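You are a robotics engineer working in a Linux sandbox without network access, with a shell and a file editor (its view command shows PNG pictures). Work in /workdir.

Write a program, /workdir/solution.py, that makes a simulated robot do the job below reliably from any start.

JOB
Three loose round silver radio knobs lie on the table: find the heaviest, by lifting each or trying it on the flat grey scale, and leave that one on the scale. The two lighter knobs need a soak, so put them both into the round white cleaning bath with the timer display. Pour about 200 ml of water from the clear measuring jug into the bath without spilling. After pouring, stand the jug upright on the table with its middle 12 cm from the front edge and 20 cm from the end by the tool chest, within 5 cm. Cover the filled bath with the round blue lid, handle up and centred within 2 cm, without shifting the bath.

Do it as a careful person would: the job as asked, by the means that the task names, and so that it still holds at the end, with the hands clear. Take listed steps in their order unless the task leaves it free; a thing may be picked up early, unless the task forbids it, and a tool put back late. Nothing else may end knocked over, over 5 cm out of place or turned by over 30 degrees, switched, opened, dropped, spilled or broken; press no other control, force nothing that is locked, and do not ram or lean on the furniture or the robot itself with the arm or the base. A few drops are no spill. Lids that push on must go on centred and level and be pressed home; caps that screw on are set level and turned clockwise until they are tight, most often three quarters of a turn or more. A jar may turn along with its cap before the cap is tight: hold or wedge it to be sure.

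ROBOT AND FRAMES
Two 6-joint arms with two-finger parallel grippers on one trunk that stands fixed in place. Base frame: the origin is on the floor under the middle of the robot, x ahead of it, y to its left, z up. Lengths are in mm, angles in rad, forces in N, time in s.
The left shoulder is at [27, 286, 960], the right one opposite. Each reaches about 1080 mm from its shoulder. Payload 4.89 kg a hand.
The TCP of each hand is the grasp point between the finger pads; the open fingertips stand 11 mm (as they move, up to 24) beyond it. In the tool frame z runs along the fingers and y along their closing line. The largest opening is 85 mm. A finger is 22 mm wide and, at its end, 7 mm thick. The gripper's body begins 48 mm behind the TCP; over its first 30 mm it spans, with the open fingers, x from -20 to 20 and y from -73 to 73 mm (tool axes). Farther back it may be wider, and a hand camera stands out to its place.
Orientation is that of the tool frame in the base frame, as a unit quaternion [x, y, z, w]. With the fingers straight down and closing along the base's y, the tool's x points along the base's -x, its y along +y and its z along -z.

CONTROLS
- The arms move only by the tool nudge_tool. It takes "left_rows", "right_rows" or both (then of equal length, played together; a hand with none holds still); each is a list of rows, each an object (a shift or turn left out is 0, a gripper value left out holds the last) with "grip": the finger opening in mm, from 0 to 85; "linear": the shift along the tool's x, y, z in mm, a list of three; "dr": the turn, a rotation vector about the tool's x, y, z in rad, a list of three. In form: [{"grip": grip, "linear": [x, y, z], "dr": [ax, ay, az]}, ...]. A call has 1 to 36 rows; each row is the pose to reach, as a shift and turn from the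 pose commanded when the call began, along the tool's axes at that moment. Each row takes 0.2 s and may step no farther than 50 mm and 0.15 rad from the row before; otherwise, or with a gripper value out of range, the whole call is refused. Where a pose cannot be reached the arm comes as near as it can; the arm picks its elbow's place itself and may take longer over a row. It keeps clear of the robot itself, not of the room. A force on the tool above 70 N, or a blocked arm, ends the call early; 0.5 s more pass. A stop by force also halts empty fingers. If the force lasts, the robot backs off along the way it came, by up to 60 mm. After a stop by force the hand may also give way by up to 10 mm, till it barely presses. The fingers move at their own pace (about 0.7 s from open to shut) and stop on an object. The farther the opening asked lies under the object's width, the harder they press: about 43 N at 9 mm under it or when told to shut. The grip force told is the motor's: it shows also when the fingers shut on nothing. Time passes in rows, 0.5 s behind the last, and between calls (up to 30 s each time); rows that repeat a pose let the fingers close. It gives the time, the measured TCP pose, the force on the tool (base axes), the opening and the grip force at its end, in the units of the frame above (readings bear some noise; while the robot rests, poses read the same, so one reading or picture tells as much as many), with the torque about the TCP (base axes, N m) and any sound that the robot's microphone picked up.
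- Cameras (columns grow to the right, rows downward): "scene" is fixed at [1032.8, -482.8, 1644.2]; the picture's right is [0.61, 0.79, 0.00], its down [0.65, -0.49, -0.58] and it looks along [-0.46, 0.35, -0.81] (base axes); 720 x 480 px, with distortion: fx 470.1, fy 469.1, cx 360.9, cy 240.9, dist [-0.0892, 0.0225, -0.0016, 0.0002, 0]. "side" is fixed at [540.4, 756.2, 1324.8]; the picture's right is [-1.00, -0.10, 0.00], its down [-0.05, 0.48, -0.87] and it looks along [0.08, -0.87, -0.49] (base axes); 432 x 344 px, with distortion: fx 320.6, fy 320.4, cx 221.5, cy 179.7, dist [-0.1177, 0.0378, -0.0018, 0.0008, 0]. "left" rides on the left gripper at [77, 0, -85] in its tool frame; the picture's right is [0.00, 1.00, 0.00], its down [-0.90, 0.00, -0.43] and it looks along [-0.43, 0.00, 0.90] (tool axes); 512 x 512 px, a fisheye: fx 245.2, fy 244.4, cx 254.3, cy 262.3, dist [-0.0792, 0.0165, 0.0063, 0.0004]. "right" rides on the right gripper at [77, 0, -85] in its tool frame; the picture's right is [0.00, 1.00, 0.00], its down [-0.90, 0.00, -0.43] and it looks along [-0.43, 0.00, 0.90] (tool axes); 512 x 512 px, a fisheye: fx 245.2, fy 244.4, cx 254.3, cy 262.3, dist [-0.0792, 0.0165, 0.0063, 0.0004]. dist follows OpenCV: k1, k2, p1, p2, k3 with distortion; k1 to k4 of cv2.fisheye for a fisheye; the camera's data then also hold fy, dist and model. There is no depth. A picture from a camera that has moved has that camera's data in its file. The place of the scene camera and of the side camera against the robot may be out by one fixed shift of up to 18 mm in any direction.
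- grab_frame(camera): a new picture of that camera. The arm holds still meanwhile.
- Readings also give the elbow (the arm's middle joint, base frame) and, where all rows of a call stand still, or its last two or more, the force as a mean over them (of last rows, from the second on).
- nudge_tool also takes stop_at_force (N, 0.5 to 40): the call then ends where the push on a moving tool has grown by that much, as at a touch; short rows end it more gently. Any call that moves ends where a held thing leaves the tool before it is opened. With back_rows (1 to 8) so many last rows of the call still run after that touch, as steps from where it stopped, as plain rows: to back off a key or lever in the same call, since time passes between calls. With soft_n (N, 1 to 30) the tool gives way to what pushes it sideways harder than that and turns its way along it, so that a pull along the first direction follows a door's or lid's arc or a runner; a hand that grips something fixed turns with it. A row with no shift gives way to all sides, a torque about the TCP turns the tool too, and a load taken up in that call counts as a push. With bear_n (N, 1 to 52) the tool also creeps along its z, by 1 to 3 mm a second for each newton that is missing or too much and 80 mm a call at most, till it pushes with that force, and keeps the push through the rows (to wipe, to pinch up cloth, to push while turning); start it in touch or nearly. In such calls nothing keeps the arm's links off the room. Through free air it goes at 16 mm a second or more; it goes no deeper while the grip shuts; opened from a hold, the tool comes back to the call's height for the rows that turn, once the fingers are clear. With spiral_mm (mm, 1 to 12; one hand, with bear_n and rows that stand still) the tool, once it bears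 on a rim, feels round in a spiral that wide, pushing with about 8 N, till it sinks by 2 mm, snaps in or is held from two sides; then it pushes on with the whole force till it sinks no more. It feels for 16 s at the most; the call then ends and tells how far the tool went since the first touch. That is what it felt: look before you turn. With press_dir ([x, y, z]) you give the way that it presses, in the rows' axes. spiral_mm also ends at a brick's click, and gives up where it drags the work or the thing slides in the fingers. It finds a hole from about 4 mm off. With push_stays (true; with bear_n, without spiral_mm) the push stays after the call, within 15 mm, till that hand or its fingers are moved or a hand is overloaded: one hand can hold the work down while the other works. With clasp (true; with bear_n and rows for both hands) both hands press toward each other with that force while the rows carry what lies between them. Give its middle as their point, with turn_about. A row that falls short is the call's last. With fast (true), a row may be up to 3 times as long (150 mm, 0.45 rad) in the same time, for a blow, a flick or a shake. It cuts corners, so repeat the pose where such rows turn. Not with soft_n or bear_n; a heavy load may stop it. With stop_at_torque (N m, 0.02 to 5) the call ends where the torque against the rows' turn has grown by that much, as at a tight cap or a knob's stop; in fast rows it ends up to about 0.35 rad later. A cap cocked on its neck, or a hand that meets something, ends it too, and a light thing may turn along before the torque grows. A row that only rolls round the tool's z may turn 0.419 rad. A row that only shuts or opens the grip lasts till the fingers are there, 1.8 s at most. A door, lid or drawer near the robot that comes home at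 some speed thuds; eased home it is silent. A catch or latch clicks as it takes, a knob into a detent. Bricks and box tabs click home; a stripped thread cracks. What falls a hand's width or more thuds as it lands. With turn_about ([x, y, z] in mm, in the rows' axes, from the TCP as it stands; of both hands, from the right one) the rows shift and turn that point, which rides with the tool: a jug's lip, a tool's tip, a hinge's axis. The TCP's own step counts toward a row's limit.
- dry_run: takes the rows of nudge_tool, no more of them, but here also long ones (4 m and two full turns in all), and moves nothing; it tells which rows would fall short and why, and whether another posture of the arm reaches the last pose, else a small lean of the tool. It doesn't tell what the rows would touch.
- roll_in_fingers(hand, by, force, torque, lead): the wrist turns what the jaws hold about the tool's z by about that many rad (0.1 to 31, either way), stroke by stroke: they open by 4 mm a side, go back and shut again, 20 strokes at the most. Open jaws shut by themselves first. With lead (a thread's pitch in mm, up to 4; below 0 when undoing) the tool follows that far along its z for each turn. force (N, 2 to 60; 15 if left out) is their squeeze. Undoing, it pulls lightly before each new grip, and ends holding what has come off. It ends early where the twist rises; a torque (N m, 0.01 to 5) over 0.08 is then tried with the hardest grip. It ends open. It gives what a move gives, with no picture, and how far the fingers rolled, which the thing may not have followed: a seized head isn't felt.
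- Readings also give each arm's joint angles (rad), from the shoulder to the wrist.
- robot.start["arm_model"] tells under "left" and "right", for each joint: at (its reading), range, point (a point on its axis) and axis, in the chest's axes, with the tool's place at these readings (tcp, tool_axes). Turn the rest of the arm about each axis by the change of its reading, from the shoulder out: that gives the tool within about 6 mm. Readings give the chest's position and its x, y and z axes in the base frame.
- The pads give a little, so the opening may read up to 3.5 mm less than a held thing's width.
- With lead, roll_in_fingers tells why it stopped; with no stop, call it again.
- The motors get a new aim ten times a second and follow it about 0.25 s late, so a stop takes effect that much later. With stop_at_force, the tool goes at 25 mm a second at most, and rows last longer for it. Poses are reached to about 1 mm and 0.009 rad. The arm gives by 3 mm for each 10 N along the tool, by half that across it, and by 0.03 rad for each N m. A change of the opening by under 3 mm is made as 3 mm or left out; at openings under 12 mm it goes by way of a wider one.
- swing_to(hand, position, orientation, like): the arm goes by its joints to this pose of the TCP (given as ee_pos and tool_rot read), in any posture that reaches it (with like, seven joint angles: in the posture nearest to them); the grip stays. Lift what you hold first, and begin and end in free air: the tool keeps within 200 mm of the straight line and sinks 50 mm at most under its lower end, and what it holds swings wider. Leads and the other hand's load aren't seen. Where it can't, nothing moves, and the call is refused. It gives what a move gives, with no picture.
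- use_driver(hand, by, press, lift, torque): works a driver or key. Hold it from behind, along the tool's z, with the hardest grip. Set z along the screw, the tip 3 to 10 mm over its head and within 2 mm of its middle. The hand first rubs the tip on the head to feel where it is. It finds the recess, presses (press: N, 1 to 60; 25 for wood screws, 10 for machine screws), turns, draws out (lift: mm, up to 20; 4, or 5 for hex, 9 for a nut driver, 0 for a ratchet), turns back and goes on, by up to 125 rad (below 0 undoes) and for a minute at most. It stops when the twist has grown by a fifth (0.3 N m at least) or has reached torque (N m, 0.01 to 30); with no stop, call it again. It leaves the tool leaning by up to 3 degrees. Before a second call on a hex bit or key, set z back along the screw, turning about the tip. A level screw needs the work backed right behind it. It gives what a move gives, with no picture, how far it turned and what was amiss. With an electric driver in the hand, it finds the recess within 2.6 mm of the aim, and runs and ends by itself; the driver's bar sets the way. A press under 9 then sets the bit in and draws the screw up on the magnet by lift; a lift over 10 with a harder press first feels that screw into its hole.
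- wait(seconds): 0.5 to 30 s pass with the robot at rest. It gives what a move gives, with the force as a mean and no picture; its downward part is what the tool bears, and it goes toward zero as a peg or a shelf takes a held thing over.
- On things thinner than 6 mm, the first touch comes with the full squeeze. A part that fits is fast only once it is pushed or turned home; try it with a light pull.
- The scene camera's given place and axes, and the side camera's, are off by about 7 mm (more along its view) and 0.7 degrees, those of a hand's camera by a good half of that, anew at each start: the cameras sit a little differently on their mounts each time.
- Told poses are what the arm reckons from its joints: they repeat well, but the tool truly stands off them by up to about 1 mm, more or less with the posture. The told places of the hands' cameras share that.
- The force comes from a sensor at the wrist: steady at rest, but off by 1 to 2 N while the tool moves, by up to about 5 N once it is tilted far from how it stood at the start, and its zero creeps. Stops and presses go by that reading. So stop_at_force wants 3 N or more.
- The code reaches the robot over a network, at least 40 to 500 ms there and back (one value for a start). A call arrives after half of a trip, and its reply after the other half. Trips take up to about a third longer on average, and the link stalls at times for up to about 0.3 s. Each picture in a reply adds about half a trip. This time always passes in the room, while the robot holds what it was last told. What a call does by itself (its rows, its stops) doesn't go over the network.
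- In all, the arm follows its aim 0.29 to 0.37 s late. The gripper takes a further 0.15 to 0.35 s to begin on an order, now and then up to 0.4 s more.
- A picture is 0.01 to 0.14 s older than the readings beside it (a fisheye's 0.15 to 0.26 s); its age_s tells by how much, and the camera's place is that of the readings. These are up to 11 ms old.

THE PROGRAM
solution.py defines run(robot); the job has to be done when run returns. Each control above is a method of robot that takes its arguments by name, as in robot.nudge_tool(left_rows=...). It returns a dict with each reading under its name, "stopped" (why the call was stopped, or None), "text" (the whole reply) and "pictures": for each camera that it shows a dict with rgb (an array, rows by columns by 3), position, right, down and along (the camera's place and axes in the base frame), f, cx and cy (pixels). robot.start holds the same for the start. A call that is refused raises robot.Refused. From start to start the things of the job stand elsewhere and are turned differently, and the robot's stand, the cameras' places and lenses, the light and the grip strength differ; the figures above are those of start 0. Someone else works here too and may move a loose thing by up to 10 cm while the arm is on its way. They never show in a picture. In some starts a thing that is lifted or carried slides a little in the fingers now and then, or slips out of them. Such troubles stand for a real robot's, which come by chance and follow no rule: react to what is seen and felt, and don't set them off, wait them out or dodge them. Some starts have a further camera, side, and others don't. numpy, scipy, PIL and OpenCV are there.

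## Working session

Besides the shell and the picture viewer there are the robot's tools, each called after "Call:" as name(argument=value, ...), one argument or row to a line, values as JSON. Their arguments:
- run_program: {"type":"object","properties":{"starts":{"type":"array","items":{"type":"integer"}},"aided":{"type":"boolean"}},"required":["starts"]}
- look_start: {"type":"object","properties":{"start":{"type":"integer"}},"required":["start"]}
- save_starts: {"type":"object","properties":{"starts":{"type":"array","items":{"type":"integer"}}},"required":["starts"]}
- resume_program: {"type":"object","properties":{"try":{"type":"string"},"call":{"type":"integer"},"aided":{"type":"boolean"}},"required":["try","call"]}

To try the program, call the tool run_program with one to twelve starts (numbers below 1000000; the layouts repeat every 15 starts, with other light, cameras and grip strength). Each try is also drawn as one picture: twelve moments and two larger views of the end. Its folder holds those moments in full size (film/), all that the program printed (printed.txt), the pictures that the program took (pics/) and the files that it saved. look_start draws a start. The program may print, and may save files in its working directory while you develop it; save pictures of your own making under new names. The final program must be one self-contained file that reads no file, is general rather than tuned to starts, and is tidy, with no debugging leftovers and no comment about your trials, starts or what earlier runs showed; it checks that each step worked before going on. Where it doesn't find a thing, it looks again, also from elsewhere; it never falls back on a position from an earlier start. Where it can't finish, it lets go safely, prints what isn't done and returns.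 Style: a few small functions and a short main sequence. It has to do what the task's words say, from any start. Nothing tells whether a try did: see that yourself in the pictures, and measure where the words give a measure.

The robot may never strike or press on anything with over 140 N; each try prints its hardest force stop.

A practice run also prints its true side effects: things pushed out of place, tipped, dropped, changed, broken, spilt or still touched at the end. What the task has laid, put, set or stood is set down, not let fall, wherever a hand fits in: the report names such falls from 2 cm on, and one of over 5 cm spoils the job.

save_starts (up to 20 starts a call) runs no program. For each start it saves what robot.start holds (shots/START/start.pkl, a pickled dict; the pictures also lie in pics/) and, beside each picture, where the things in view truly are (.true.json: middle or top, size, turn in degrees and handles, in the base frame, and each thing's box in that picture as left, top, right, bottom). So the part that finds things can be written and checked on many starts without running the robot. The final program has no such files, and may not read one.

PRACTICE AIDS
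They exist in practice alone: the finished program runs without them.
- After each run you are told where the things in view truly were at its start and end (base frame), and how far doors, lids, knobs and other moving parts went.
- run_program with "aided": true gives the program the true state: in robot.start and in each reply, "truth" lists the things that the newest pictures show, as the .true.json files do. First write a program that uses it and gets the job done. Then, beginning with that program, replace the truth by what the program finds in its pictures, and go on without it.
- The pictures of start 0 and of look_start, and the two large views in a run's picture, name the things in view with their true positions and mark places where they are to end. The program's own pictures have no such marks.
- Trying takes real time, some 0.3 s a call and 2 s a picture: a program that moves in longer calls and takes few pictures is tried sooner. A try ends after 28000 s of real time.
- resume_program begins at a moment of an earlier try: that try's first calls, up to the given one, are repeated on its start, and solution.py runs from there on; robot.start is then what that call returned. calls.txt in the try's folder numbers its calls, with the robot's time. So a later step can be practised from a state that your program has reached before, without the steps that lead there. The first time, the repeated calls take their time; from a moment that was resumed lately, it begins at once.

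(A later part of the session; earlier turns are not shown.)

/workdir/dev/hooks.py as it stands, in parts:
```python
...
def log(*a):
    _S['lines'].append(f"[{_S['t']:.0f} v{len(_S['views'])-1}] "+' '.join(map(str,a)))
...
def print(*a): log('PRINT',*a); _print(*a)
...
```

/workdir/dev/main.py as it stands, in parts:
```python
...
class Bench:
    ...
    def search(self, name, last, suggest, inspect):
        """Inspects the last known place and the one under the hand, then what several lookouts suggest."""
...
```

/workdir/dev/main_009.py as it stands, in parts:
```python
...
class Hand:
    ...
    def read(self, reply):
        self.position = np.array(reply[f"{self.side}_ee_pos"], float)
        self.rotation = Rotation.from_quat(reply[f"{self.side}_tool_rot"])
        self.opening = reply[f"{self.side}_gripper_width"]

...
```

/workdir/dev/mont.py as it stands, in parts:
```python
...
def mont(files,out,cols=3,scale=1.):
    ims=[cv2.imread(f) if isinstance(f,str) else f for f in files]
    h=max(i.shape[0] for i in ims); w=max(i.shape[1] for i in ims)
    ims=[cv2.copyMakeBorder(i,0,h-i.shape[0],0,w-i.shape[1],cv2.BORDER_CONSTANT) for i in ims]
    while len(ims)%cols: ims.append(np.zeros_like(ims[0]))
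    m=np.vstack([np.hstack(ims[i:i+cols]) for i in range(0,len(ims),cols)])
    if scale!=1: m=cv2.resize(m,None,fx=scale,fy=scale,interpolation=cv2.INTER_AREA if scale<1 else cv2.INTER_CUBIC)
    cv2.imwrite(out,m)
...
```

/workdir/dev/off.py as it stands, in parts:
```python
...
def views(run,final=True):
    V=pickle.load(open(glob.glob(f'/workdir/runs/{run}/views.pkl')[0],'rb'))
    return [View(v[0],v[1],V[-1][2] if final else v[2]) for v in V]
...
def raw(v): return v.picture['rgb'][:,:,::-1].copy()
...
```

Call:
run_program(
  starts=[54,55,56,57,58,59,61,62,63,64,68,76],
)

```text
start 54: the program ran to its end; ended at 475 s after 242 calls; force stops 0; side effects: none; picture: runs/025_start54/film.png
truly, at the start (base frame, mm): pulled tuning knob middle [681.0, -9.0, 749.0], turned -176.0 degrees; parts scale pan top [513.0, 220.0, 758.0], turned -90.0 degrees; pulled tone knob middle [599.0, -29.0, 749.0], turned 26.0 degrees; ultrasonic bath middle [818.0, -196.0, 800.0], turned -93.0 degrees; pulled tone knob middle [553.0, -117.0, 749.0], turned 44.0 degrees; water jug middle [423.0, -294.0, 812.0], turned -89.0 degrees; table end top [480.0, -180.0, 740.0], turned -90.0 degrees; bath lid middle [439.0, 29.0, 756.0], turned 168.0 degrees; parts scale middle [495.0, 220.0, 749.0], turned -90.0 degrees; parts scale tare button middle [409.0, 165.0, 759.0], slid to -0.0 (shut 0.0, open 2.0); sorting tray middle [678.0, 215.0, 750.0], turned -90.0 degrees; sponge middle [620.0, -270.0, 756.0]
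truly, at the end (base frame, mm): pulled tuning knob middle [511.0, 220.0, 767.0], turned -176.0 degrees; parts scale pan top [513.0, 220.0, 758.0], turned -90.0 degrees; pulled tone knob middle [847.0, -191.0, 804.0], turned 43.0 degrees; ultrasonic bath middle [818.0, -196.0, 800.0], turned -93.0 degrees; pulled tone knob middle [814.0, -201.0, 804.0], turned 61.0 degrees; water jug middle [508.0, -171.0, 812.0], turned -2.0 degrees; table end top [480.0, -180.0, 740.0], turned -90.0 degrees; bath lid middle [829.0, -196.0, 871.0], turned 168.0 degrees; sponge middle [620.0, -270.0, 756.0]; tuner circuit board middle [780.0, 25.0, 749.0], turned -82.0 degrees
truly, parts that move: parts scale tare button slides from 0 (shut) to 2 (open) mm: -0 at the start, -0 to -0 on the way, -0 at the end; bath start button slides from 0 (shut) to 2 (open) mm: -0 at the start, -0 to -0 on the way, -0 at the end; dial cord pulley turns from 0 (shut) to 360 (open) degrees: 0 at the start, 0 to 0 on the way, 0 at the end; dial cord pulley turns from 0 (shut) to 360 (open) degrees: 0 at the start, 0 to 0 on the way, 0 at the end; dial cord pulley turns from 0 (shut) to 360 (open) degrees: -0 at the start, -0 to -0 on the way, -0 at the end; soldering station heat knob turns from 0 (shut) to 270 (open) degrees: 0 at the start, 0 to 0 on the way, 0 at the end; soldering station power button slides from 0 (shut) to 2 (open) mm: -0 at the start, -0 to -0 on the way, -0 at the end; dial cord pulley turns from 0 (shut) to 360 (open) degrees: -0 at the start, -0 to -0 on the way, -0 at the end
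The 29 mm knob weighs 14 g
The 29 mm knob weighs 14 g
The 41 mm knob weighs 30 g
200 ml poured

start 55: the program ran to its end; ended at 605 s after 255 calls; force stops 0; side effects: none; picture: runs/025_start55/film.png
truly, at the start (base frame, mm): pulled tuning knob middle [641.0, 63.0, 749.0], turned -51.0 degrees; parts scale pan top [513.0, 220.0, 758.0], turned -90.0 degrees; pulled tone knob middle [711.0, -64.0, 749.0], turned 23.0 degrees; ultrasonic bath middle [854.0, -140.0, 800.0], turned -101.0 degrees; pulled tone knob middle [651.0, -97.0, 749.0], turned -90.0 degrees; water jug middle [416.0, -265.0, 812.0], turned 93.0 degrees; table end top [480.0, -180.0, 740.0], turned -90.0 degrees; bath lid middle [480.0, 20.0, 756.0], turned -90.0 degrees; parts scale middle [495.0, 220.0, 749.0], turned -90.0 degrees; parts scale tare button middle [409.0, 165.0, 759.0], slid to -0.0 (shut 0.0, open 2.0); sorting tray middle [678.0, 215.0, 750.0], turned -90.0 degrees; sponge middle [620.0, -270.0, 756.0]
truly, at the end (base frame, mm): pulled tuning knob middle [510.0, 218.0, 767.0], turned -91.0 degrees; parts scale pan top [513.0, 220.0, 758.0], turned -90.0 degrees; pulled tone knob middle [882.0, -137.0, 804.0], turned 44.0 degrees; ultrasonic bath middle [854.0, -140.0, 800.0], turned -101.0 degrees; pulled tone knob middle [849.0, -148.0, 804.0], turned -70.0 degrees; water jug middle [503.0, -167.0, 812.0], turned 0.0 degrees; table end top [480.0, -180.0, 740.0], turned -90.0 degrees; bath lid middle [865.0, -143.0, 871.0], turned -90.0 degrees; sponge middle [620.0, -270.0, 756.0]; tuner circuit board middle [780.0, 25.0, 749.0], turned -82.0 degrees
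truly, parts that move: parts scale tare button slides from 0 (shut) to 2 (open) mm: -0 at the start, -0 to -0 on the way, -0 at the end; bath start button slides from 0 (shut) to 2 (open) mm: -0 at the start, -0 to -0 on the way, -0 at the end; dial cord pulley turns from 0 (shut) to 360 (open) degrees: 0 at the start, 0 to 0 on the way, 0 at the end; soldering station heat knob turns from 0 (shut) to 270 (open) degrees: 0 at the start, 0 to 0 on the way, 0 at the end; soldering station power button slides from 0 (shut) to 2 (open) mm: -0 at the start, -0 to -0 on the way, -0 at the end; dial cord pulley turns from 0 (shut) to 360 (open) degrees: 0 at the start, 0 to 0 on the way, 0 at the end; dial cord pulley turns from 0 (shut) to 360 (open) degrees: -0 at the start, -0 to -0 on the way, -0 at the end; dial cord pulley turns from 0 (shut) to 360 (open) degrees: -0 at the start, -0 to -0 on the way, -0 at the end
The 29 mm knob weighs 14 g
return_knob: the fingers shut to 0 mm; trying again
The 29 mm knob weighs 14 g
The 41 mm knob weighs 30 g
197 ml poured

start 56: the program ran to its end; ended at 578 s after 262 calls; force stops 0; side effects: none; picture: runs/025_start56/film.png
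truly, at the start (base frame, mm): pulled tuning knob middle [565.0, 42.0, 749.0], turned 127.0 degrees; parts scale pan top [463.0, 220.0, 758.0], turned -90.0 degrees; pulled tone knob middle [703.0, -117.0, 749.0], turned -152.0 degrees; ultrasonic bath middle [803.0, -246.0, 800.0], turned -91.0 degrees; pulled tone knob middle [563.0, -169.0, 749.0], turned 102.0 degrees; water jug middle [410.0, -255.0, 812.0], turned -90.0 degrees; table end top [430.0, -180.0, 740.0], turned -90.0 degrees; bath lid middle [430.0, 20.0, 756.0], turned -90.0 degrees; sorting tray middle [628.0, 215.0, 750.0], turned -90.0 degrees; parts scale middle [445.0, 220.0, 749.0], turned -90.0 degrees; tuner circuit board middle [730.0, 25.0, 749.0], turned -82.0 degrees; soldering iron middle [859.0, 116.0, 780.0], turned -10.0 degrees; parts scale tare button middle [359.0, 165.0, 759.0], slid to -0.0 (shut 0.0, open 2.0); soldering iron rest middle [840.0, 120.0, 766.0], turned -10.0 degrees; sponge middle [570.0, -270.0, 756.0]
truly, at the end (base frame, mm): pulled tuning knob middle [461.0, 218.0, 767.0], turned 128.0 degrees; parts scale pan top [463.0, 220.0, 758.0], turned -90.0 degrees; pulled tone knob middle [833.0, -243.0, 804.0], turned -108.0 degrees; ultrasonic bath middle [803.0, -246.0, 800.0], turned -91.0 degrees; pulled tone knob middle [798.0, -250.0, 804.0], turned 115.0 degrees; water jug middle [452.0, -170.0, 812.0], turned 1.0 degrees; table end top [430.0, -180.0, 740.0], turned -90.0 degrees; bath lid middle [815.0, -247.0, 871.0], turned -90.0 degrees; sponge middle [570.0, -270.0, 756.0]; dial cord pulley middle [597.0, 465.0, 756.0], turned to 0.0 degrees (shut 0.0, open 360.0); three pulley bracket middle [605.0, 462.0, 753.0], turned -90.0 degrees; dial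 cord pulley middle [607.0, 483.0, 744.0], turned to -0.0 degrees (shut 0.0, open 360.0)
truly, parts that move: parts scale tare button slides from 0 (shut) to 2 (open) mm: -0 at the start, -0 to -0 on the way, -0 at the end; dial cord pulley turns from 0 (shut) to 360 (open) degrees: 0 at the start, 0 to 0 on the way, 0 at the end; dial cord pulley turns from 0 (shut) to 360 (open) degrees: -0 at the start, -0 to -0 on the way, -0 at the end; bath start button slides from 0 (shut) to 2 (open) mm: -0 at the start, -0 to -0 on the way, -0 at the end; dial cord pulley turns from 0 (shut) to 360 (open) degrees: 0 at the start, 0 to 0 on the way, 0 at the end; soldering station heat knob turns from 0 (shut) to 270 (open) degrees: 0 at the start, 0 to 0 on the way, 0 at the end; soldering station power button slides from 0 (shut) to 2 (open) mm: -0 at the start, -0 to -0 on the way, -0 at the end; dial cord pulley turns from 0 (shut) to 360 (open) degrees: -0 at the start, -0 to -0 on the way, -0 at the end
The 29 mm knob weighs 14 g
The 29 mm knob weighs 14 g
The 41 mm knob weighs 30 g
soak_knob: the fingers shut to 0 mm; trying again
200 ml poured

start 57: the program ran to its end; ended at 551 s after 280 calls; force stops 0; side effects: none; picture: runs/025_start57/film.png
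truly, at the start (base frame, mm): pulled tuning knob middle [629.0, 19.0, 749.0], turned -168.0 degrees; parts scale pan top [463.0, 220.0, 758.0], turned -90.0 degrees; pulled tone knob middle [625.0, -80.0, 749.0], turned -78.0 degrees; ultrasonic bath middle [813.0, -162.0, 800.0], turned -23.0 degrees; pulled tone knob middle [608.0, -145.0, 749.0], turned -66.0 degrees; water jug middle [393.0, -218.0, 812.0], turned 74.0 degrees; table end top [430.0, -180.0, 740.0], turned -90.0 degrees; bath lid middle [430.0, 20.0, 756.0], turned -90.0 degrees; sponge middle [570.0, -270.0, 756.0]; parts scale middle [445.0, 220.0, 749.0], turned -90.0 degrees; sorting tray middle [628.0, 215.0, 750.0], turned -90.0 degrees; parts scale tare button middle [359.0, 165.0, 759.0], slid to -0.0 (shut 0.0, open 2.0)
truly, at the end (base frame, mm): pulled tuning knob middle [461.0, 219.0, 767.0], turned -168.0 degrees; parts scale pan top [463.0, 220.0, 758.0], turned -90.0 degrees; pulled tone knob middle [837.0, -145.0, 804.0], turned -62.0 degrees; ultrasonic bath middle [814.0, -161.0, 800.0], turned -25.0 degrees; pulled tone knob middle [803.0, -156.0, 804.0], turned -46.0 degrees; water jug middle [460.0, -162.0, 812.0], turned 2.0 degrees; table end top [430.0, -180.0, 740.0], turned -90.0 degrees; bath lid middle [819.0, -151.0, 871.0], turned -90.0 degrees; sponge middle [570.0, -270.0, 756.0]; dial cord pulley middle [597.0, 465.0, 756.0], turned to 0.0 degrees (shut 0.0, open 360.0); bath start button middle [806.0, -260.0, 774.0], slid to -0.0 (shut 0.0, open 2.0); tuner circuit board middle [730.0, 25.0, 749.0], turned -82.0 degrees; three pulley bracket middle [605.0, 462.0, 753.0], turned -90.0 degrees; dial cord pulley middle [606.0, 467.0, 747.0], turned to -0.0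 degrees (shut 0.0, open 360.0); dial cord pulley middle [607.0, 483.0, 744.0], turned to -0.0 degrees (shut 0.0, open 360.0)
truly, parts that move: parts scale tare button slides from 0 (shut) to 2 (open) mm: -0 at the start, -0 to -0 on the way, -0 at the end; dial cord pulley turns from 0 (shut) to 360 (open) degrees: 0 at the start, 0 to 0 on the way, 0 at the end; dial cord pulley turns from 0 (shut) to 360 (open) degrees: -0 at the start, -0 to -0 on the way, -0 at the end; dial cord pulley turns from 0 (shut) to 360 (open) degrees: -0 at the start, -0 to -0 on the way, -0 at the end; bath start button slides from 0 (shut) to 2 (open) mm: -0 at the start, -0 to -0 on the way, -0 at the end; dial cord pulley turns from 0 (shut) to 360 (open) degrees: 0 at the start, 0 to 0 on the way, 0 at the end; soldering station heat knob turns from 0 (shut) to 270 (open) degrees: 0 at the start, 0 to 0 on the way, 0 at the end; soldering station power button slides from 0 (shut) to 2 (open) mm: -0 at the start, -0 to -0 on the way, -0 at the end
The 29 mm knob weighs 14 g
The 29 mm knob weighs 14 g
The 41 mm knob weighs 30 g
171 ml poured
228 ml poured

start 58: the program ran to its end; ended at 555 s after 243 calls; force stops 0; side effects: none; picture: runs/025_start58/film.png
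truly, at the start (base frame, mm): pulled tuning knob middle [672.0, 49.0, 749.0], turned 52.0 degrees; parts scale pan top [513.0, 220.0, 758.0], turned -90.0 degrees; pulled tone knob middle [692.0, -66.0, 749.0], turned 122.0 degrees; ultrasonic bath middle [800.0, -224.0, 800.0], turned -71.0 degrees; pulled tone knob middle [565.0, -112.0, 749.0], turned -61.0 degrees; water jug middle [450.0, -254.0, 812.0], turned -12.0 degrees; table end top [480.0, -180.0, 740.0], turned -90.0 degrees; bath lid middle [480.0, 20.0, 756.0], turned -90.0 degrees; sponge middle [620.0, -270.0, 756.0]; parts scale middle [495.0, 220.0, 749.0], turned -90.0 degrees; parts scale tare button middle [409.0, 165.0, 759.0], slid to -0.0 (shut 0.0, open 2.0); sorting tray middle [678.0, 215.0, 750.0], turned -90.0 degrees; bath start button middle [723.0, -287.0, 774.0], slid to -0.0 (shut 0.0, open 2.0); tuner circuit board middle [780.0, 25.0, 749.0], turned -82.0 degrees
truly, at the end (base frame, mm): pulled tuning knob middle [511.0, 220.0, 767.0], turned 52.0 degrees; parts scale pan top [513.0, 220.0, 758.0], turned -90.0 degrees; pulled tone knob middle [828.0, -215.0, 804.0], turned 135.0 degrees; ultrasonic bath middle [799.0, -225.0, 800.0], turned -72.0 degrees; pulled tone knob middle [794.0, -224.0, 804.0], turned -49.0 degrees; water jug middle [503.0, -168.0, 812.0], turned 0.0 degrees; table end top [480.0, -180.0, 740.0], turned -90.0 degrees; bath lid middle [811.0, -221.0, 871.0], turned -89.0 degrees; sponge middle [620.0, -270.0, 756.0]; bath start button middle [722.0, -287.0, 774.0], slid to -0.0 (shut 0.0, open 2.0); tuner circuit board middle [780.0, 25.0, 749.0], turned -82.0 degrees
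truly, parts that move: parts scale tare button slides from 0 (shut) to 2 (open) mm: -0 at the start, -0 to -0 on the way, -0 at the end; bath start button slides from 0 (shut) to 2 (open) mm: -0 at the start, -0 to -0 on the way, -0 at the end; dial cord pulley turns from 0 (shut) to 360 (open) degrees: 0 at the start, 0 to 0 on the way, 0 at the end; soldering station power button slides from 0 (shut) to 2 (open) mm: -0 at the start, -0 to -0 on the way, -0 at the end; soldering station heat knob turns from 0 (shut) to 270 (open) degrees: 0 at the start, 0 to 0 on the way, 0 at the end; dial cord pulley turns from 0 (shut) to 360 (open) degrees: 0 at the start, 0 to 0 on the way, 0 at the end; dial cord pulley turns from 0 (shut) to 360 (open) degrees: -0 at the start, -0 to -0 on the way, -0 at the end; dial cord pulley turns from 0 (shut) to 360 (open) degrees: -0 at the start, -0 to -0 on the way, -0 at the end
The 29 mm knob weighs 14 g
The 29 mm knob weighs 14 g
The 41 mm knob weighs 30 g
193 ml poured

start 59: the program ran to its end; ended at 525 s after 252 calls; force stops 0; side effects: none; picture: runs/025_start59/film.png
truly, at the start (base frame, mm): pulled tuning knob middle [677.0, 5.0, 749.0], turned -156.0 degrees; parts scale pan top [513.0, 170.0, 758.0], turned -90.0 degrees; pulled tone knob middle [688.0, -173.0, 749.0], turned -80.0 degrees; ultrasonic bath middle [854.0, -230.0, 800.0], turned -168.0 degrees; pulled tone knob middle [571.0, -223.0, 749.0], turned 34.0 degrees; water jug middle [460.0, -305.0, 812.0], turned -90.0 degrees; table end top [480.0, -230.0, 740.0], turned -90.0 degrees; bath lid middle [480.0, -30.0, 756.0], turned -90.0 degrees; parts scale tare button middle [409.0, 115.0, 759.0], slid to -0.0 (shut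 0.0, open 2.0); parts scale middle [495.0, 170.0, 749.0], turned -90.0 degrees; sponge middle [620.0, -320.0, 756.0]
truly, at the end (base frame, mm): pulled tuning knob middle [511.0, 169.0, 767.0], turned -156.0 degrees; parts scale pan top [513.0, 170.0, 758.0], turned -90.0 degrees; pulled tone knob middle [884.0, -237.0, 804.0], turned 93.0 degrees; ultrasonic bath middle [854.0, -230.0, 800.0], turned -168.0 degrees; pulled tone knob middle [841.0, -247.0, 804.0], turned 155.0 degrees; water jug middle [504.0, -219.0, 812.0], turned -1.0 degrees; table end top [480.0, -230.0, 740.0], turned -90.0 degrees; bath lid middle [856.0, -243.0, 871.0], turned -90.0 degrees; sponge middle [620.0, -320.0, 756.0]; bath start button middle [799.0, -147.0, 774.0], slid to -0.0 (shut 0.0, open 2.0); tuner circuit board middle [780.0, -25.0, 749.0], turned -82.0 degrees
truly, parts that move: parts scale tare button slides from 0 (shut) to 2 (open) mm: -0 at the start, -0 to -0 on the way, -0 at the end; bath start button slides from 0 (shut) to 2 (open) mm: -0 at the start, -0 to -0 on the way, -0 at the end; dial cord pulley turns from 0 (shut) to 360 (open) degrees: 0 at the start, 0 to 0 on the way, 0 at the end; dial cord pulley turns from 0 (shut) to 360 (open) degrees: -0 at the start, -0 to -0 on the way, -0 at the end; dial cord pulley turns from 0 (shut) to 360 (open) degrees: -0 at the start, -0 to -0 on the way, -0 at the end; dial cord pulley turns from 0 (shut) to 360 (open) degrees: 0 at the start, 0 to 0 on the way, 0 at the end; soldering station heat knob turns from 0 (shut) to 270 (open) degrees: 0 at the start, 0 to 0 on the way, 0 at the end; soldering station power button slides from 0 (shut) to 2 (open) mm: -0 at the start, -0 to -0 on the way, -0 at the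 end
The 29 mm knob weighs 14 g
return_knob: the held thing slipped out; trying again
The 29 mm knob weighs 14 g
The 41 mm knob weighs 30 g
198 ml poured

start 61: the program ran to its end; ended at 594 s after 261 calls; force stops 0; side effects: none; picture: runs/025_start61/film.png
truly, at the start (base frame, mm): pulled tuning knob middle [696.0, 16.0, 749.0], turned 162.0 degrees; parts scale pan top [513.0, 220.0, 758.0], turned -90.0 degrees; pulled tone knob middle [791.0, -67.0, 749.0], turned -44.0 degrees; ultrasonic bath middle [930.0, -186.0, 800.0], turned -90.0 degrees; pulled tone knob middle [604.0, -135.0, 749.0], turned -53.0 degrees; water jug middle [439.0, -225.0, 812.0], turned 14.0 degrees; table end top [480.0, -180.0, 740.0], turned -90.0 degrees; bath lid middle [500.0, 28.0, 756.0], turned 3.0 degrees; parts scale middle [495.0, 220.0, 749.0], turned -90.0 degrees; parts scale tare button middle [409.0, 165.0, 759.0], slid to -0.0 (shut 0.0, open 2.0); sponge middle [620.0, -270.0, 756.0]; sorting tray middle [678.0, 215.0, 750.0], turned -90.0 degrees; tuner circuit board middle [780.0, 25.0, 749.0], turned -82.0 degrees
truly, at the end (base frame, mm): pulled tuning knob middle [508.0, 219.0, 767.0], turned 99.0 degrees; parts scale pan top [513.0, 220.0, 758.0], turned -90.0 degrees; pulled tone knob middle [963.0, -179.0, 804.0], turned 23.0 degrees; ultrasonic bath middle [929.0, -186.0, 800.0], turned -91.0 degrees; pulled tone knob middle [926.0, -189.0, 804.0], turned -30.0 degrees; water jug middle [503.0, -167.0, 812.0], turned 2.0 degrees; table end top [480.0, -180.0, 740.0], turned -90.0 degrees; bath lid middle [941.0, -187.0, 871.0], turned 6.0 degrees; sponge middle [620.0, -270.0, 756.0]; tuner circuit board middle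 [780.0, 25.0, 749.0], turned -82.0 degrees
truly, parts that move: parts scale tare button slides from 0 (shut) to 2 (open) mm: -0 at the start, -0 to -0 on the way, -0 at the end; bath start button slides from 0 (shut) to 2 (open) mm: -0 at the start, -0 to -0 on the way, -0 at the end; soldering station heat knob turns from 0 (shut) to 270 (open) degrees: 0 at the start, 0 to 0 on the way, 0 at the end; dial cord pulley turns from 0 (shut) to 360 (open) degrees: 0 at the start, 0 to 0 on the way, 0 at the end; soldering station power button slides from 0 (shut) to 2 (open) mm: -0 at the start, -0 to -0 on the way, -0 at the end; dial cord pulley turns from 0 (shut) to 360 (open) degrees: 0 at the start, 0 to 0 on the way, 0 at the end; dial cord pulley turns from 0 (shut) to 360 (open) degrees: -0 at the start, -0 to -0 on the way, -0 at the end; dial cord pulley turns from 0 (shut) to 360 (open) degrees: -0 at the start, -0 to -0 on the way, -0 at the end
The 29 mm knob weighs 14 g
The 29 mm knob weighs 14 g
weigh_knob: the fingers shut to 0 mm; trying again
The 41 mm knob weighs 30 g
197 ml poured

start 62: the program ran to its end; ended at 784 s after 321 calls; force stops 0; side effects: none; picture: runs/025_start62/film.png
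truly, at the start (base frame, mm): pulled tuning knob middle [676.0, 116.0, 749.0], turned 69.0 degrees; parts scale pan top [513.0, 270.0, 758.0], turned -90.0 degrees; pulled tone knob middle [653.0, 12.0, 749.0], turned 116.0 degrees; ultrasonic bath middle [902.0, -97.0, 800.0], turned -101.0 degrees; pulled tone knob middle [613.0, -104.0, 749.0], turned 142.0 degrees; water jug middle [477.0, -188.0, 812.0], turned 106.0 degrees; table end top [480.0, -130.0, 740.0], turned -90.0 degrees; bath lid middle [480.0, 70.0, 756.0], turned -90.0 degrees; sponge middle [620.0, -220.0, 756.0]; parts scale tare button middle [409.0, 215.0, 759.0], slid to -0.0 (shut 0.0, open 2.0)
truly, at the end (base frame, mm): pulled tuning knob middle [511.0, 268.0, 767.0], turned 138.0 degrees; parts scale pan top [513.0, 270.0, 758.0], turned -90.0 degrees; pulled tone knob middle [934.0, -93.0, 804.0], turned 136.0 degrees; ultrasonic bath middle [902.0, -97.0, 800.0], turned -101.0 degrees; pulled tone knob middle [899.0, -107.0, 804.0], turned -151.0 degrees; water jug middle [509.0, -115.0, 812.0], turned 2.0 degrees; table end top [480.0, -130.0, 740.0], turned -90.0 degrees; bath lid middle [914.0, -100.0, 871.0], turned -90.0 degrees; sponge middle [620.0, -220.0, 756.0]; bath start button middle [804.0, -114.0, 774.0], slid to -0.0 (shut 0.0, open 2.0); tuner circuit board middle [780.0, 75.0, 749.0], turned -82.0 degrees
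truly, parts that move: parts scale tare button slides from 0 (shut) to 2 (open) mm: -0 at the start, -0 to -0 on the way, -0 at the end; dial cord pulley turns from 0 (shut) to 360 (open) degrees: 0 at the start, 0 to 0 on the way, 0 at the end; bath start button slides from 0 (shut) to 2 (open) mm: -0 at the start, -0 to -0 on the way, -0 at the end; soldering station heat knob turns from 0 (shut) to 270 (open) degrees: 0 at the start, 0 to 0 on the way, 0 at the end; dial cord pulley turns from 0 (shut) to 360 (open) degrees: 0 at the start, 0 to 0 on the way, 0 at the end; dial cord pulley turns from 0 (shut) to 360 (open) degrees: -0 at the start, -0 to -0 on the way, -0 at the end; dial cord pulley turns from 0 (shut) to 360 (open) degrees: -0 at the start, -0 to -0 on the way, -0 at the end; soldering station power button slides from 0 (shut) to 2 (open) mm: -0 at the start, -0 to -0 on the way, -0 at the end
weigh_knob: the fingers shut to 0 mm; trying again
The 29 mm knob weighs 14 g
The 29 mm knob weighs 14 g
The 41 mm knob weighs 30 g
165 ml poured
pour: the jug has slid 28 mm in the fingers; trying again
220 ml poured

start 63: the program ran to its end; ended at 485 s after 244 calls; force stops 0; side effects: none; picture: runs/025_start63/film.png
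truly, at the start (base frame, mm): pulled tuning knob middle [648.0, -7.0, 749.0], turned 59.0 degrees; parts scale pan top [463.0, 170.0, 758.0], turned -90.0 degrees; pulled tone knob middle [612.0, -84.0, 749.0], turned -65.0 degrees; ultrasonic bath middle [791.0, -331.0, 800.0], turned -20.0 degrees; pulled tone knob middle [579.0, -224.0, 749.0], turned 38.0 degrees; water jug middle [364.0, -272.0, 812.0], turned -88.0 degrees; table end top [430.0, -230.0, 740.0], turned -90.0 degrees; bath lid middle [447.0, -18.0, 756.0], turned -82.0 degrees; sponge middle [570.0, -320.0, 756.0]; parts scale middle [445.0, 170.0, 749.0], turned -90.0 degrees; sorting tray middle [628.0, 165.0, 750.0], turned -90.0 degrees; parts scale tare button middle [359.0, 115.0, 759.0], slid to -0.0 (shut 0.0, open 2.0); tuner circuit board middle [730.0, -25.0, 749.0], turned -82.0 degrees
truly, at the end (base frame, mm): pulled tuning knob middle [461.0, 170.0, 767.0], turned 59.0 degrees; parts scale pan top [463.0, 170.0, 758.0], turned -90.0 degrees; pulled tone knob middle [813.0, -317.0, 804.0], turned -55.0 degrees; ultrasonic bath middle [791.0, -331.0, 800.0], turned -20.0 degrees; pulled tone knob middle [778.0, -322.0, 804.0], turned 47.0 degrees; water jug middle [460.0, -223.0, 812.0], turned -1.0 degrees; table end top [430.0, -230.0, 740.0], turned -90.0 degrees; bath lid middle [795.0, -320.0, 871.0], turned -82.0 degrees; sponge middle [570.0, -320.0, 756.0]; dial cord pulley middle [597.0, 415.0, 756.0], turned to 0.0 degrees (shut 0.0, open 360.0); tuner circuit board middle [730.0, -25.0, 749.0], turned -82.0 degrees
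truly, parts that move: parts scale tare button slides from 0 (shut) to 2 (open) mm: -0 at the start, -0 to -0 on the way, -0 at the end; dial cord pulley turns from 0 (shut) to 360 (open) degrees: 0 at the start, 0 to 0 on the way, 0 at the end; soldering station heat knob turns from 0 (shut) to 270 (open) degrees: 0 at the start, 0 to 0 on the way, 0 at the end; soldering station power button slides from 0 (shut) to 2 (open) mm: -0 at the start, -0 to -0 on the way, -0 at the end; dial cord pulley turns from 0 (shut) to 360 (open) degrees: 0 at the start, 0 to 0 on the way, 0 at the end; dial cord pulley turns from 0 (shut) to 360 (open) degrees: -0 at the start, -0 to -0 on the way, -0 at the end; dial cord pulley turns from 0 (shut) to 360 (open) degrees: -0 at the start, -0 to -0 on the way, -0 at the end
The 29 mm knob weighs 14 g
The 29 mm knob weighs 14 g
The 41 mm knob weighs 30 g
197 ml poured

start 64: the program ran to its end; ended at 569 s after 246 calls; force stops 0; side effects: none; picture: runs/025_start64/film.png
truly, at the start (base frame, mm): pulled tuning knob middle [688.0, 53.0, 749.0], turned 173.0 degrees; parts scale pan top [513.0, 220.0, 758.0], turned -90.0 degrees; pulled tone knob middle [691.0, -34.0, 749.0], turned 31.0 degrees; ultrasonic bath middle [872.0, -196.0, 800.0], turned -7.0 degrees; pulled tone knob middle [655.0, -105.0, 749.0], turned -14.0 degrees; water jug middle [444.0, -271.0, 812.0], turned 86.0 degrees; table end top [480.0, -180.0, 740.0], turned -90.0 degrees; bath lid middle [523.0, 22.0, 756.0], turned -94.0 degrees; sponge middle [620.0, -270.0, 756.0]; parts scale middle [495.0, 220.0, 749.0], turned -90.0 degrees; parts scale tare button middle [409.0, 165.0, 759.0], slid to -0.0 (shut 0.0, open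 2.0)
truly, at the end (base frame, mm): pulled tuning knob middle [510.0, 219.0, 767.0], turned 173.0 degrees; parts scale pan top [513.0, 220.0, 758.0], turned -90.0 degrees; pulled tone knob middle [889.0, -179.0, 804.0], turned 46.0 degrees; ultrasonic bath middle [872.0, -196.0, 800.0], turned -7.0 degrees; pulled tone knob middle [858.0, -188.0, 804.0], turned 4.0 degrees; water jug middle [502.0, -169.0, 812.0], turned -1.0 degrees; table end top [480.0, -180.0, 740.0], turned -90.0 degrees; bath lid middle [873.0, -184.0, 871.0], turned -94.0 degrees; sponge middle [620.0, -270.0, 756.0]; tuner circuit board middle [780.0, 25.0, 749.0], turned -82.0 degrees
truly, parts that move: parts scale tare button slides from 0 (shut) to 2 (open) mm: -0 at the start, -0 to -0 on the way, -0 at the end; soldering station heat knob turns from 0 (shut) to 270 (open) degrees: 0 at the start, 0 to 0 on the way, 0 at the end; dial cord pulley turns from 0 (shut) to 360 (open) degrees: 0 at the start, 0 to 0 on the way, 0 at the end; soldering station power button slides from 0 (shut) to 2 (open) mm: -0 at the start, -0 to -0 on the way, -0 at the end; dial cord pulley turns from 0 (shut) to 360 (open) degrees: 0 at the start, 0 to 0 on the way, 0 at the end; dial cord pulley turns from 0 (shut) to 360 (open) degrees: -0 at the start, -0 to -0 on the way, -0 at the end; dial cord pulley turns from 0 (shut) to 360 (open) degrees: -0 at the start, -0 to -0 on the way, -0 at the end
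The 29 mm knob weighs 14 g
The 29 mm knob weighs 14 g
The 41 mm knob weighs 30 g
197 ml poured

start 68: the program ran to its end; ended at 574 s after 244 calls; force stops 0; side effects: none; picture: runs/025_start68/film.png
truly, at the start (base frame, mm): pulled tuning knob middle [689.0, 30.0, 749.0], turned -39.0 degrees; parts scale pan top [513.0, 220.0, 758.0], turned -90.0 degrees; pulled tone knob middle [784.0, -103.0, 749.0], turned 178.0 degrees; ultrasonic bath middle [849.0, -273.0, 800.0], turned -116.0 degrees; pulled tone knob middle [605.0, -156.0, 749.0], turned -94.0 degrees; water jug middle [460.0, -255.0, 812.0], turned -90.0 degrees; table end top [480.0, -180.0, 740.0], turned -90.0 degrees; bath lid middle [480.0, 20.0, 756.0], turned -90.0 degrees; parts scale middle [495.0, 220.0, 749.0], turned -90.0 degrees; parts scale tare button middle [409.0, 165.0, 759.0], slid to -0.0 (shut 0.0, open 2.0); sponge middle [620.0, -270.0, 756.0]; sorting tray middle [678.0, 215.0, 750.0], turned -90.0 degrees
truly, at the end (base frame, mm): pulled tuning knob middle [510.0, 220.0, 767.0], turned -39.0 degrees; parts scale pan top [513.0, 220.0, 758.0], turned -90.0 degrees; pulled tone knob middle [878.0, -274.0, 804.0], turned -172.0 degrees; ultrasonic bath middle [849.0, -273.0, 800.0], turned -116.0 degrees; pulled tone knob middle [844.0, -281.0, 804.0], turned -34.0 degrees; water jug middle [503.0, -168.0, 812.0], turned 1.0 degrees; table end top [480.0, -180.0, 740.0], turned -90.0 degrees; bath lid middle [859.0, -278.0, 871.0], turned -90.0 degrees; sponge middle [620.0, -270.0, 756.0]; bath start button middle [750.0, -264.0, 774.0], slid to -0.0 (shut 0.0, open 2.0); tuner circuit board middle [780.0, 25.0, 749.0], turned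 -82.0 degrees
truly, parts that move: parts scale tare button slides from 0 (shut) to 2 (open) mm: -0 at the start, -0 to -0 on the way, -0 at the end; bath start button slides from 0 (shut) to 2 (open) mm: -0 at the start, -0 to -0 on the way, -0 at the end; dial cord pulley turns from 0 (shut) to 360 (open) degrees: 0 at the start, 0 to 0 on the way, 0 at the end; soldering station heat knob turns from 0 (shut) to 270 (open) degrees: 0 at the start, 0 to 0 on the way, 0 at the end; soldering station power button slides from 0 (shut) to 2 (open) mm: -0 at the start, -0 to -0 on the way, -0 at the end; dial cord pulley turns from 0 (shut) to 360 (open) degrees: 0 at the start, 0 to 0 on the way, 0 at the end; dial cord pulley turns from 0 (shut) to 360 (open) degrees: -0 at the start, -0 to -0 on the way, -0 at the end; dial cord pulley turns from 0 (shut) to 360 (open) degrees: -0 at the start, -0 to -0 on the way, -0 at the end
The 29 mm knob weighs 14 g
The 29 mm knob weighs 14 g
The 41 mm knob weighs 30 g
204 ml poured

start 76: the program ran to its end; ended at 741 s after 287 calls; force stops 0; side effects: none; picture: runs/025_start76/film.png
truly, at the start (base frame, mm): pulled tuning knob middle [696.0, 16.0, 749.0], turned 162.0 degrees; parts scale pan top [513.0, 220.0, 758.0], turned -90.0 degrees; pulled tone knob middle [791.0, -67.0, 749.0], turned -44.0 degrees; ultrasonic bath middle [930.0, -186.0, 800.0], turned -90.0 degrees; pulled tone knob middle [604.0, -135.0, 749.0], turned -53.0 degrees; water jug middle [439.0, -226.0, 812.0], turned 14.0 degrees; table end top [480.0, -180.0, 740.0], turned -90.0 degrees; bath lid middle [500.0, 28.0, 756.0], turned 3.0 degrees; sponge middle [620.0, -270.0, 756.0]; parts scale tare button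 middle [409.0, 165.0, 759.0], slid to -0.0 (shut 0.0, open 2.0)
truly, at the end (base frame, mm): pulled tuning knob middle [512.0, 219.0, 767.0], turned -6.0 degrees; parts scale pan top [513.0, 220.0, 758.0], turned -90.0 degrees; pulled tone knob middle [950.0, -218.0, 809.0], turned 12.0 degrees; ultrasonic bath middle [930.0, -186.0, 800.0], turned -90.0 degrees; pulled tone knob middle [923.0, -191.0, 804.0], turned -26.0 degrees; water jug middle [505.0, -169.0, 812.0], turned 0.0 degrees; table end top [480.0, -180.0, 740.0], turned -90.0 degrees; bath lid middle [941.0, -186.0, 871.0], turned 4.0 degrees; sponge middle [620.0, -270.0, 756.0]; bath start button middle [837.0, -221.0, 774.0], slid to -0.0 (shut 0.0, open 2.0); tuner circuit board middle [780.0, 25.0, 749.0], turned -82.0 degrees
truly, parts that move: parts scale tare button slides from 0 (shut) to 2 (open) mm: -0 at the start, -0 to -0 on the way, -0 at the end; bath start button slides from 0 (shut) to 2 (open) mm: -0 at the start, -0 to -0 on the way, -0 at the end; soldering station heat knob turns from 0 (shut) to 270 (open) degrees: 0 at the start, 0 to 0 on the way, 0 at the end; dial cord pulley turns from 0 (shut) to 360 (open) degrees: 0 at the start, 0 to 0 on the way, 0 at the end; dial cord pulley turns from 0 (shut) to 360 (open) degrees: 0 at the start, 0 to 0 on the way, 0 at the end; dial cord pulley turns from 0 (shut) to 360 (open) degrees: -0 at the start, -0 to -0 on the way, -0 at the end; dial cord pulley turns from 0 (shut) to 360 (open) degrees: -0 at the start, -0 to -0 on the way, -0 at the end; soldering station power button slides from 0 (shut) to 2 (open) mm: -0 at the start, -0 to -0 on the way, -0 at the end
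weigh_knob: the fingers shut to 0 mm; trying again
The 29 mm knob weighs 14 g
return_knob: the held thing slipped out; trying again
The 29 mm knob weighs 14 g
weigh_knob: the held thing slipped out; trying again
The 41 mm knob weighs 30 g
187 ml poured
carry_lid: the held thing slipped out; trying again
```

```bash
cd /workdir; for r in runs/025_* runs/018_*; do echo == $r $(grep -E "\] (watch|final|stood|PRINT.*ml)" $r/log.txt | python3 -c "
import sys,re
for l in sys.stdin:
    if 'watch' in l: print('w'+l.split()[3],end=' ')
    elif 'final' in l: print('F',l.split()[3],'keep',l.split()[5],'gf',re.search(r'gf (\S+)',l)[1],'f',re.search(r' f (\[.*?\])',l)[1],'tq',re.search(r'tq (\[.*?\])',l)[1],end=' ')
    elif 'stood' in l: print('z',re.search(r'stood \[(.*?)\]',l)[1].split()[2],end=' ')
    else: print('=>',l.split()[3],end=' | ')
"); done
```

```text
== runs/025_start54 w0 w4 F 62.9 keep 252 gf 34.1 f [-4.1, 1.9, -2.9] tq [-0.38, -0.2, -0.34] z 847. => 200 |
== runs/025_start55 w0 w2 F 67.5 keep 166 gf 34.2 f [-1.1, 3.9, -3.3] tq [-0.14, 0.15, -0.51] z 847.8 => 197 |
== runs/025_start56 w2 w0 F 63.0 keep 250 gf 22.9 f [0.4, -0.8, -4.9] tq [-0.08, -0.04, 0.12] z 846.4 => 200 |
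== runs/025_start57 w0 w2 F 65.1 keep 209 gf 34.6 f [-1.5, 0.8, -5.4] tq [-0.03, -0.21, -0.19] z 856.9 => 171 | w0 w6 F 65.9 keep 194 gf 34.6 f [-1.2, 1.1, -5.2] tq [-0.05, -0.29, -0.22] z 854.1 => 228 |
== runs/025_start58 w0 w0 F 66.3 keep 186 gf 40.0 f [-0.5, 0.0, -2.8] tq [-0.1, 0.04, -0.01] z 846.8 => 193 |
== runs/025_start59 w2 w0 F 65.6 keep 200 gf 36.8 f [4.5, -1.4, -3.4] tq [0.0, 0.42, 0.31] z 852.8 => 198 |
== runs/025_start61 w2 w4 F 62.5 keep 259 gf 33.0 f [-0.1, -0.7, -5.2] tq [0.16, -0.09, 0.0] z 850.4 => 197 |
== runs/025_start62 w4 w2 F 67.0 keep 175 gf 27.8 f [2.0, -5.1, -7.9] tq [0.59, -0.4, 0.62] z 858. => 165 | w28 w0 w2 F 68.0 keep 158 gf 27.9 f [2.4, -6.0, -7.6] tq [0.61, -0.41, 0.74] z 853. => 220 |
== runs/025_start63 w6 w4 F 67.5 keep 166 gf 31.3 f [0.1, 0.0, -5.9] tq [0.08, -0.29, 0.11] z 851.4 => 197 |
== runs/025_start64 w4 w0 F 62.1 keep 268 gf 17.2 f [2.9, -0.4, -5.5] tq [0.15, 0.08, 0.09] z 848.1 => 197 |
== runs/025_start68 w2 w0 F 62.5 keep 259 gf 34.6 f [0.9, -0.1, -4.6] tq [-0.16, 0.12, -0.05] z 847.1 => 204 |
== runs/025_start76 w0 w0 F 68.1 keep 156 gf 20.5 f [-0.9, 2.1, -0.3] tq [0.1, 0.38, -0.29] z 847.1 => 187 |
== runs/018_start18 w0 w0 F 67.2 keep 172 gf 24.0 f [-0.4, 0.2, -1.9] tq [-0.1, 0.07, 0.0] z 846.7 => 193 |
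== runs/018_start45 w0 w0 F 67.6 keep 165 gf 36.0 f [1.4, 5.1, -3.5] tq [-0.42, 0.05, -0.76] z 852.4 => 198 |
== runs/018_start46
== runs/018_start47 w4 w14 F 67.7 keep 164 gf 37.7 f [2.7, 2.7, -1.2] tq [-0.2, 0.51, -0.22] z 870.9 => 199 |
== runs/018_start48 w0 w0 F 68.0 keep 157 gf 24.2 f [2.7, -0.1, -4.6] tq [-0.14, 0.1, 0.02] z 848.7 => 195 |
== runs/018_start49 w0 w4 F 68.9 keep 144 gf 26.6 f [0.2, 1.3, -2.3] tq [0.0, 0.2, -0.15] z 860.3 => 186 |
== runs/018_start50 w6 w4 F 62.3 keep 264 gf 35.3 f [0.3, -2.4, -4.5] tq [0.24, 0.12, 0.32] z 847.6 => 206 |
== runs/018_start51 w0 w0 F 66.3 keep 186 gf 35.5 f [0.0, -1.5, 0.6] tq [-0.05, 0.67, 0.16] z 847.1 => 199 |
== runs/018_start52 w0 w2 F 68.3 keep 152 gf 17.1 f [2.9, -1.3, -0.5] tq [0.22, 0.49, 0.23] z 846.6 => 198 |
== runs/018_start53 w2 w2 F 65.0 keep 211 gf 25.7 f [3.9, -1.8, -1.4] tq [-0.1, 0.66, 0.28] z 849.1 => 208 |
```

```bash
cd /workdir/dev; grep -n -A22 "def jug_droop" main_009.py; grep -E "droop|watch|final|jug at" ../runs/016_start2[127]/log.txt | cut -c1-110; cat > t2.py <<'EOF'
from off import *
ims=[]
for r in ('016_start21','016_start27'):
    V=views(r); L=open(f'../runs/{r}/log.txt').read()
    i=int(re.search(r'v(\d+)\] jug at',L)[1]); j=int(re.search(r'v(\d+)\] final',L)[1])
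    ims+=[raw(V[i]),raw(V[j-1]),raw(V[j])]
mont(ims,'m.png',3,1)
EOF
python3 t2.py
```

```text
265:def jug_droop(view, position, jug):
266-    """How far the held jug has tipped forward in the fingers, from where the outline of its foot shows."""
267-    camera = jug.inv().apply(view.position - position) + JUG_GRIP
268-    ways = heading(np.arctan2(camera[1], camera[0]) + np.radians(np.arange(-64, 64, 2)))
269-    radii = np.arange(24, 80, 0.25)
270-    grey = view.colours(position + (at(ways[:, None] * radii[:, None], 0) - JUG_GRIP) @ jug.as_matrix().T).mean(-1)
271-    edges = np.tanh(abs(np.nan_to_num(np.gradient(cv2.GaussianBlur(grey, (7, 3), 1.5), axis=1))) / 0.008)
272-    outermost = edges - 0.7 * np.roll(cv2.blur(edges, (9, 1)), -12, axis=1)
273-    shifts = grid(9, 0.25).reshape(-1, 2) + [9, 0]
274-    along = shifts @ ways.T
275-    outline = along + np.sqrt(JUG_FOOT ** 2 - apart(shifts, 0)[:, None] ** 2 + along ** 2)
276-    scores = outermost[np.arange(len(ways)), np.searchsorted(radii, outline)].mean(1)
277-    log('droop', shifts[scores.argmax()], scores.max().round(2))  #DEV
278-    return np.clip((shifts[scores.argmax(), 0] - 1) / 160, 0.012, 0.09)
279-
280-
281-def fit_mount(sightings, lid):
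282-    """The camera's shift and turn on its mount that make all sightings of the lid's edge one circle."""
283-    height = TABLE + LID_EDGE
284-
285-    def misfit(unknown):
286-        errors = [unknown[:6] / [10, 10, 10, 0.016, 0.016, 0.016]]
287-        for view, points in sightings:
../runs/016_start21/log.txt:[428 v55] jug at grip [ 1. -0.] 0.65 True
../runs/016_start21/log.txt:[433 v56] watch 0 [ 379.3 -333.3  991.8] tilt 2.83 w 3.4 gf 22.8 f [0.0, 0.0, -6.0
../runs/016_start21/log.txt:[441 v57] watch 0 [ 682.7 -292.6 1010.5] tilt 3.08 w 3.4 gf 22.6 f [-0.5, -0.1, -5
../runs/016_start21/log.txt:[457 v58] droop 6.1 -3.4 0.61
../runs/016_start21/log.txt:[464 v58] final 66.7 keep 180 [ 873.3 -327.1  982.3] tilt 61.8 w 3.4 gf 22.4 f [1.
../runs/016_start21/log.txt:[519 v65] jug at grip [ 0.2 -1.3] 0.66 True
../runs/016_start21/log.txt:[525 v66] watch 4 [ 486.1 -184.3  991.5] tilt 3.33 w 3.4 gf 22.6 f [0.2, -0.1, -3.
../runs/016_start21/log.txt:[529 v67] watch 6 [ 683.1 -320.9 1013.6] tilt 3.08 w 3.4 gf 22.5 f [-0.5, 0.3, -3.
../runs/016_start21/log.txt:[545 v68] droop 2.1 0.2 0.68
../runs/016_start21/log.txt:[552 v68] final 67.6 keep 165 [ 860.7 -264.2  985.4] tilt 64.5 w 3.4 gf 22.9 f [1.
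../runs/016_start22/log.txt:[431 v58] jug at grip [ 0.7 -1. ] 0.62 True
../runs/016_start22/log.txt:[436 v59] watch 8 [ 446.  -216.   992.4] tilt 3.09 w 3.2 gf 22.6 f [-0.3, -0.2, -5
../runs/016_start22/log.txt:[441 v60] watch 10 [ 752.4 -297.  1016.1] tilt 3.32 w 3.2 gf 21.7 f [-0.1, 0.1, -5
../runs/016_start22/log.txt:[456 v61] droop 3.0 -0.2 0.75
../runs/016_start22/log.txt:[463 v61] final 67.5 keep 166 [ 926.  -236.7  986.9] tilt 64.57 w 3.2 gf 21.9 f [1
../runs/016_start27/log.txt:[375 v53] jug at grip [ 0.3 -0.1] 0.66 True
../runs/016_start27/log.txt:[380 v54] watch 0 [ 371.1 -180.6  991.6] tilt 3.2 w 3.2 gf 28.0 f [-0.5, 0.3, -5.8
../runs/016_start27/log.txt:[386 v55] watch 4 [ 735.2 -186.3 1008. ] tilt 3.08 w 3.2 gf 28.6 f [-0.4, 0.6, -6.
../runs/016_start27/log.txt:[401 v56] droop 1.1 0.0 0.77
../runs/016_start27/log.txt:[408 v56] final 64.9 keep 213 [903.8 -98.3 984.7] tilt 62.03 w 3.2 gf 28.5 f [-0.4
```

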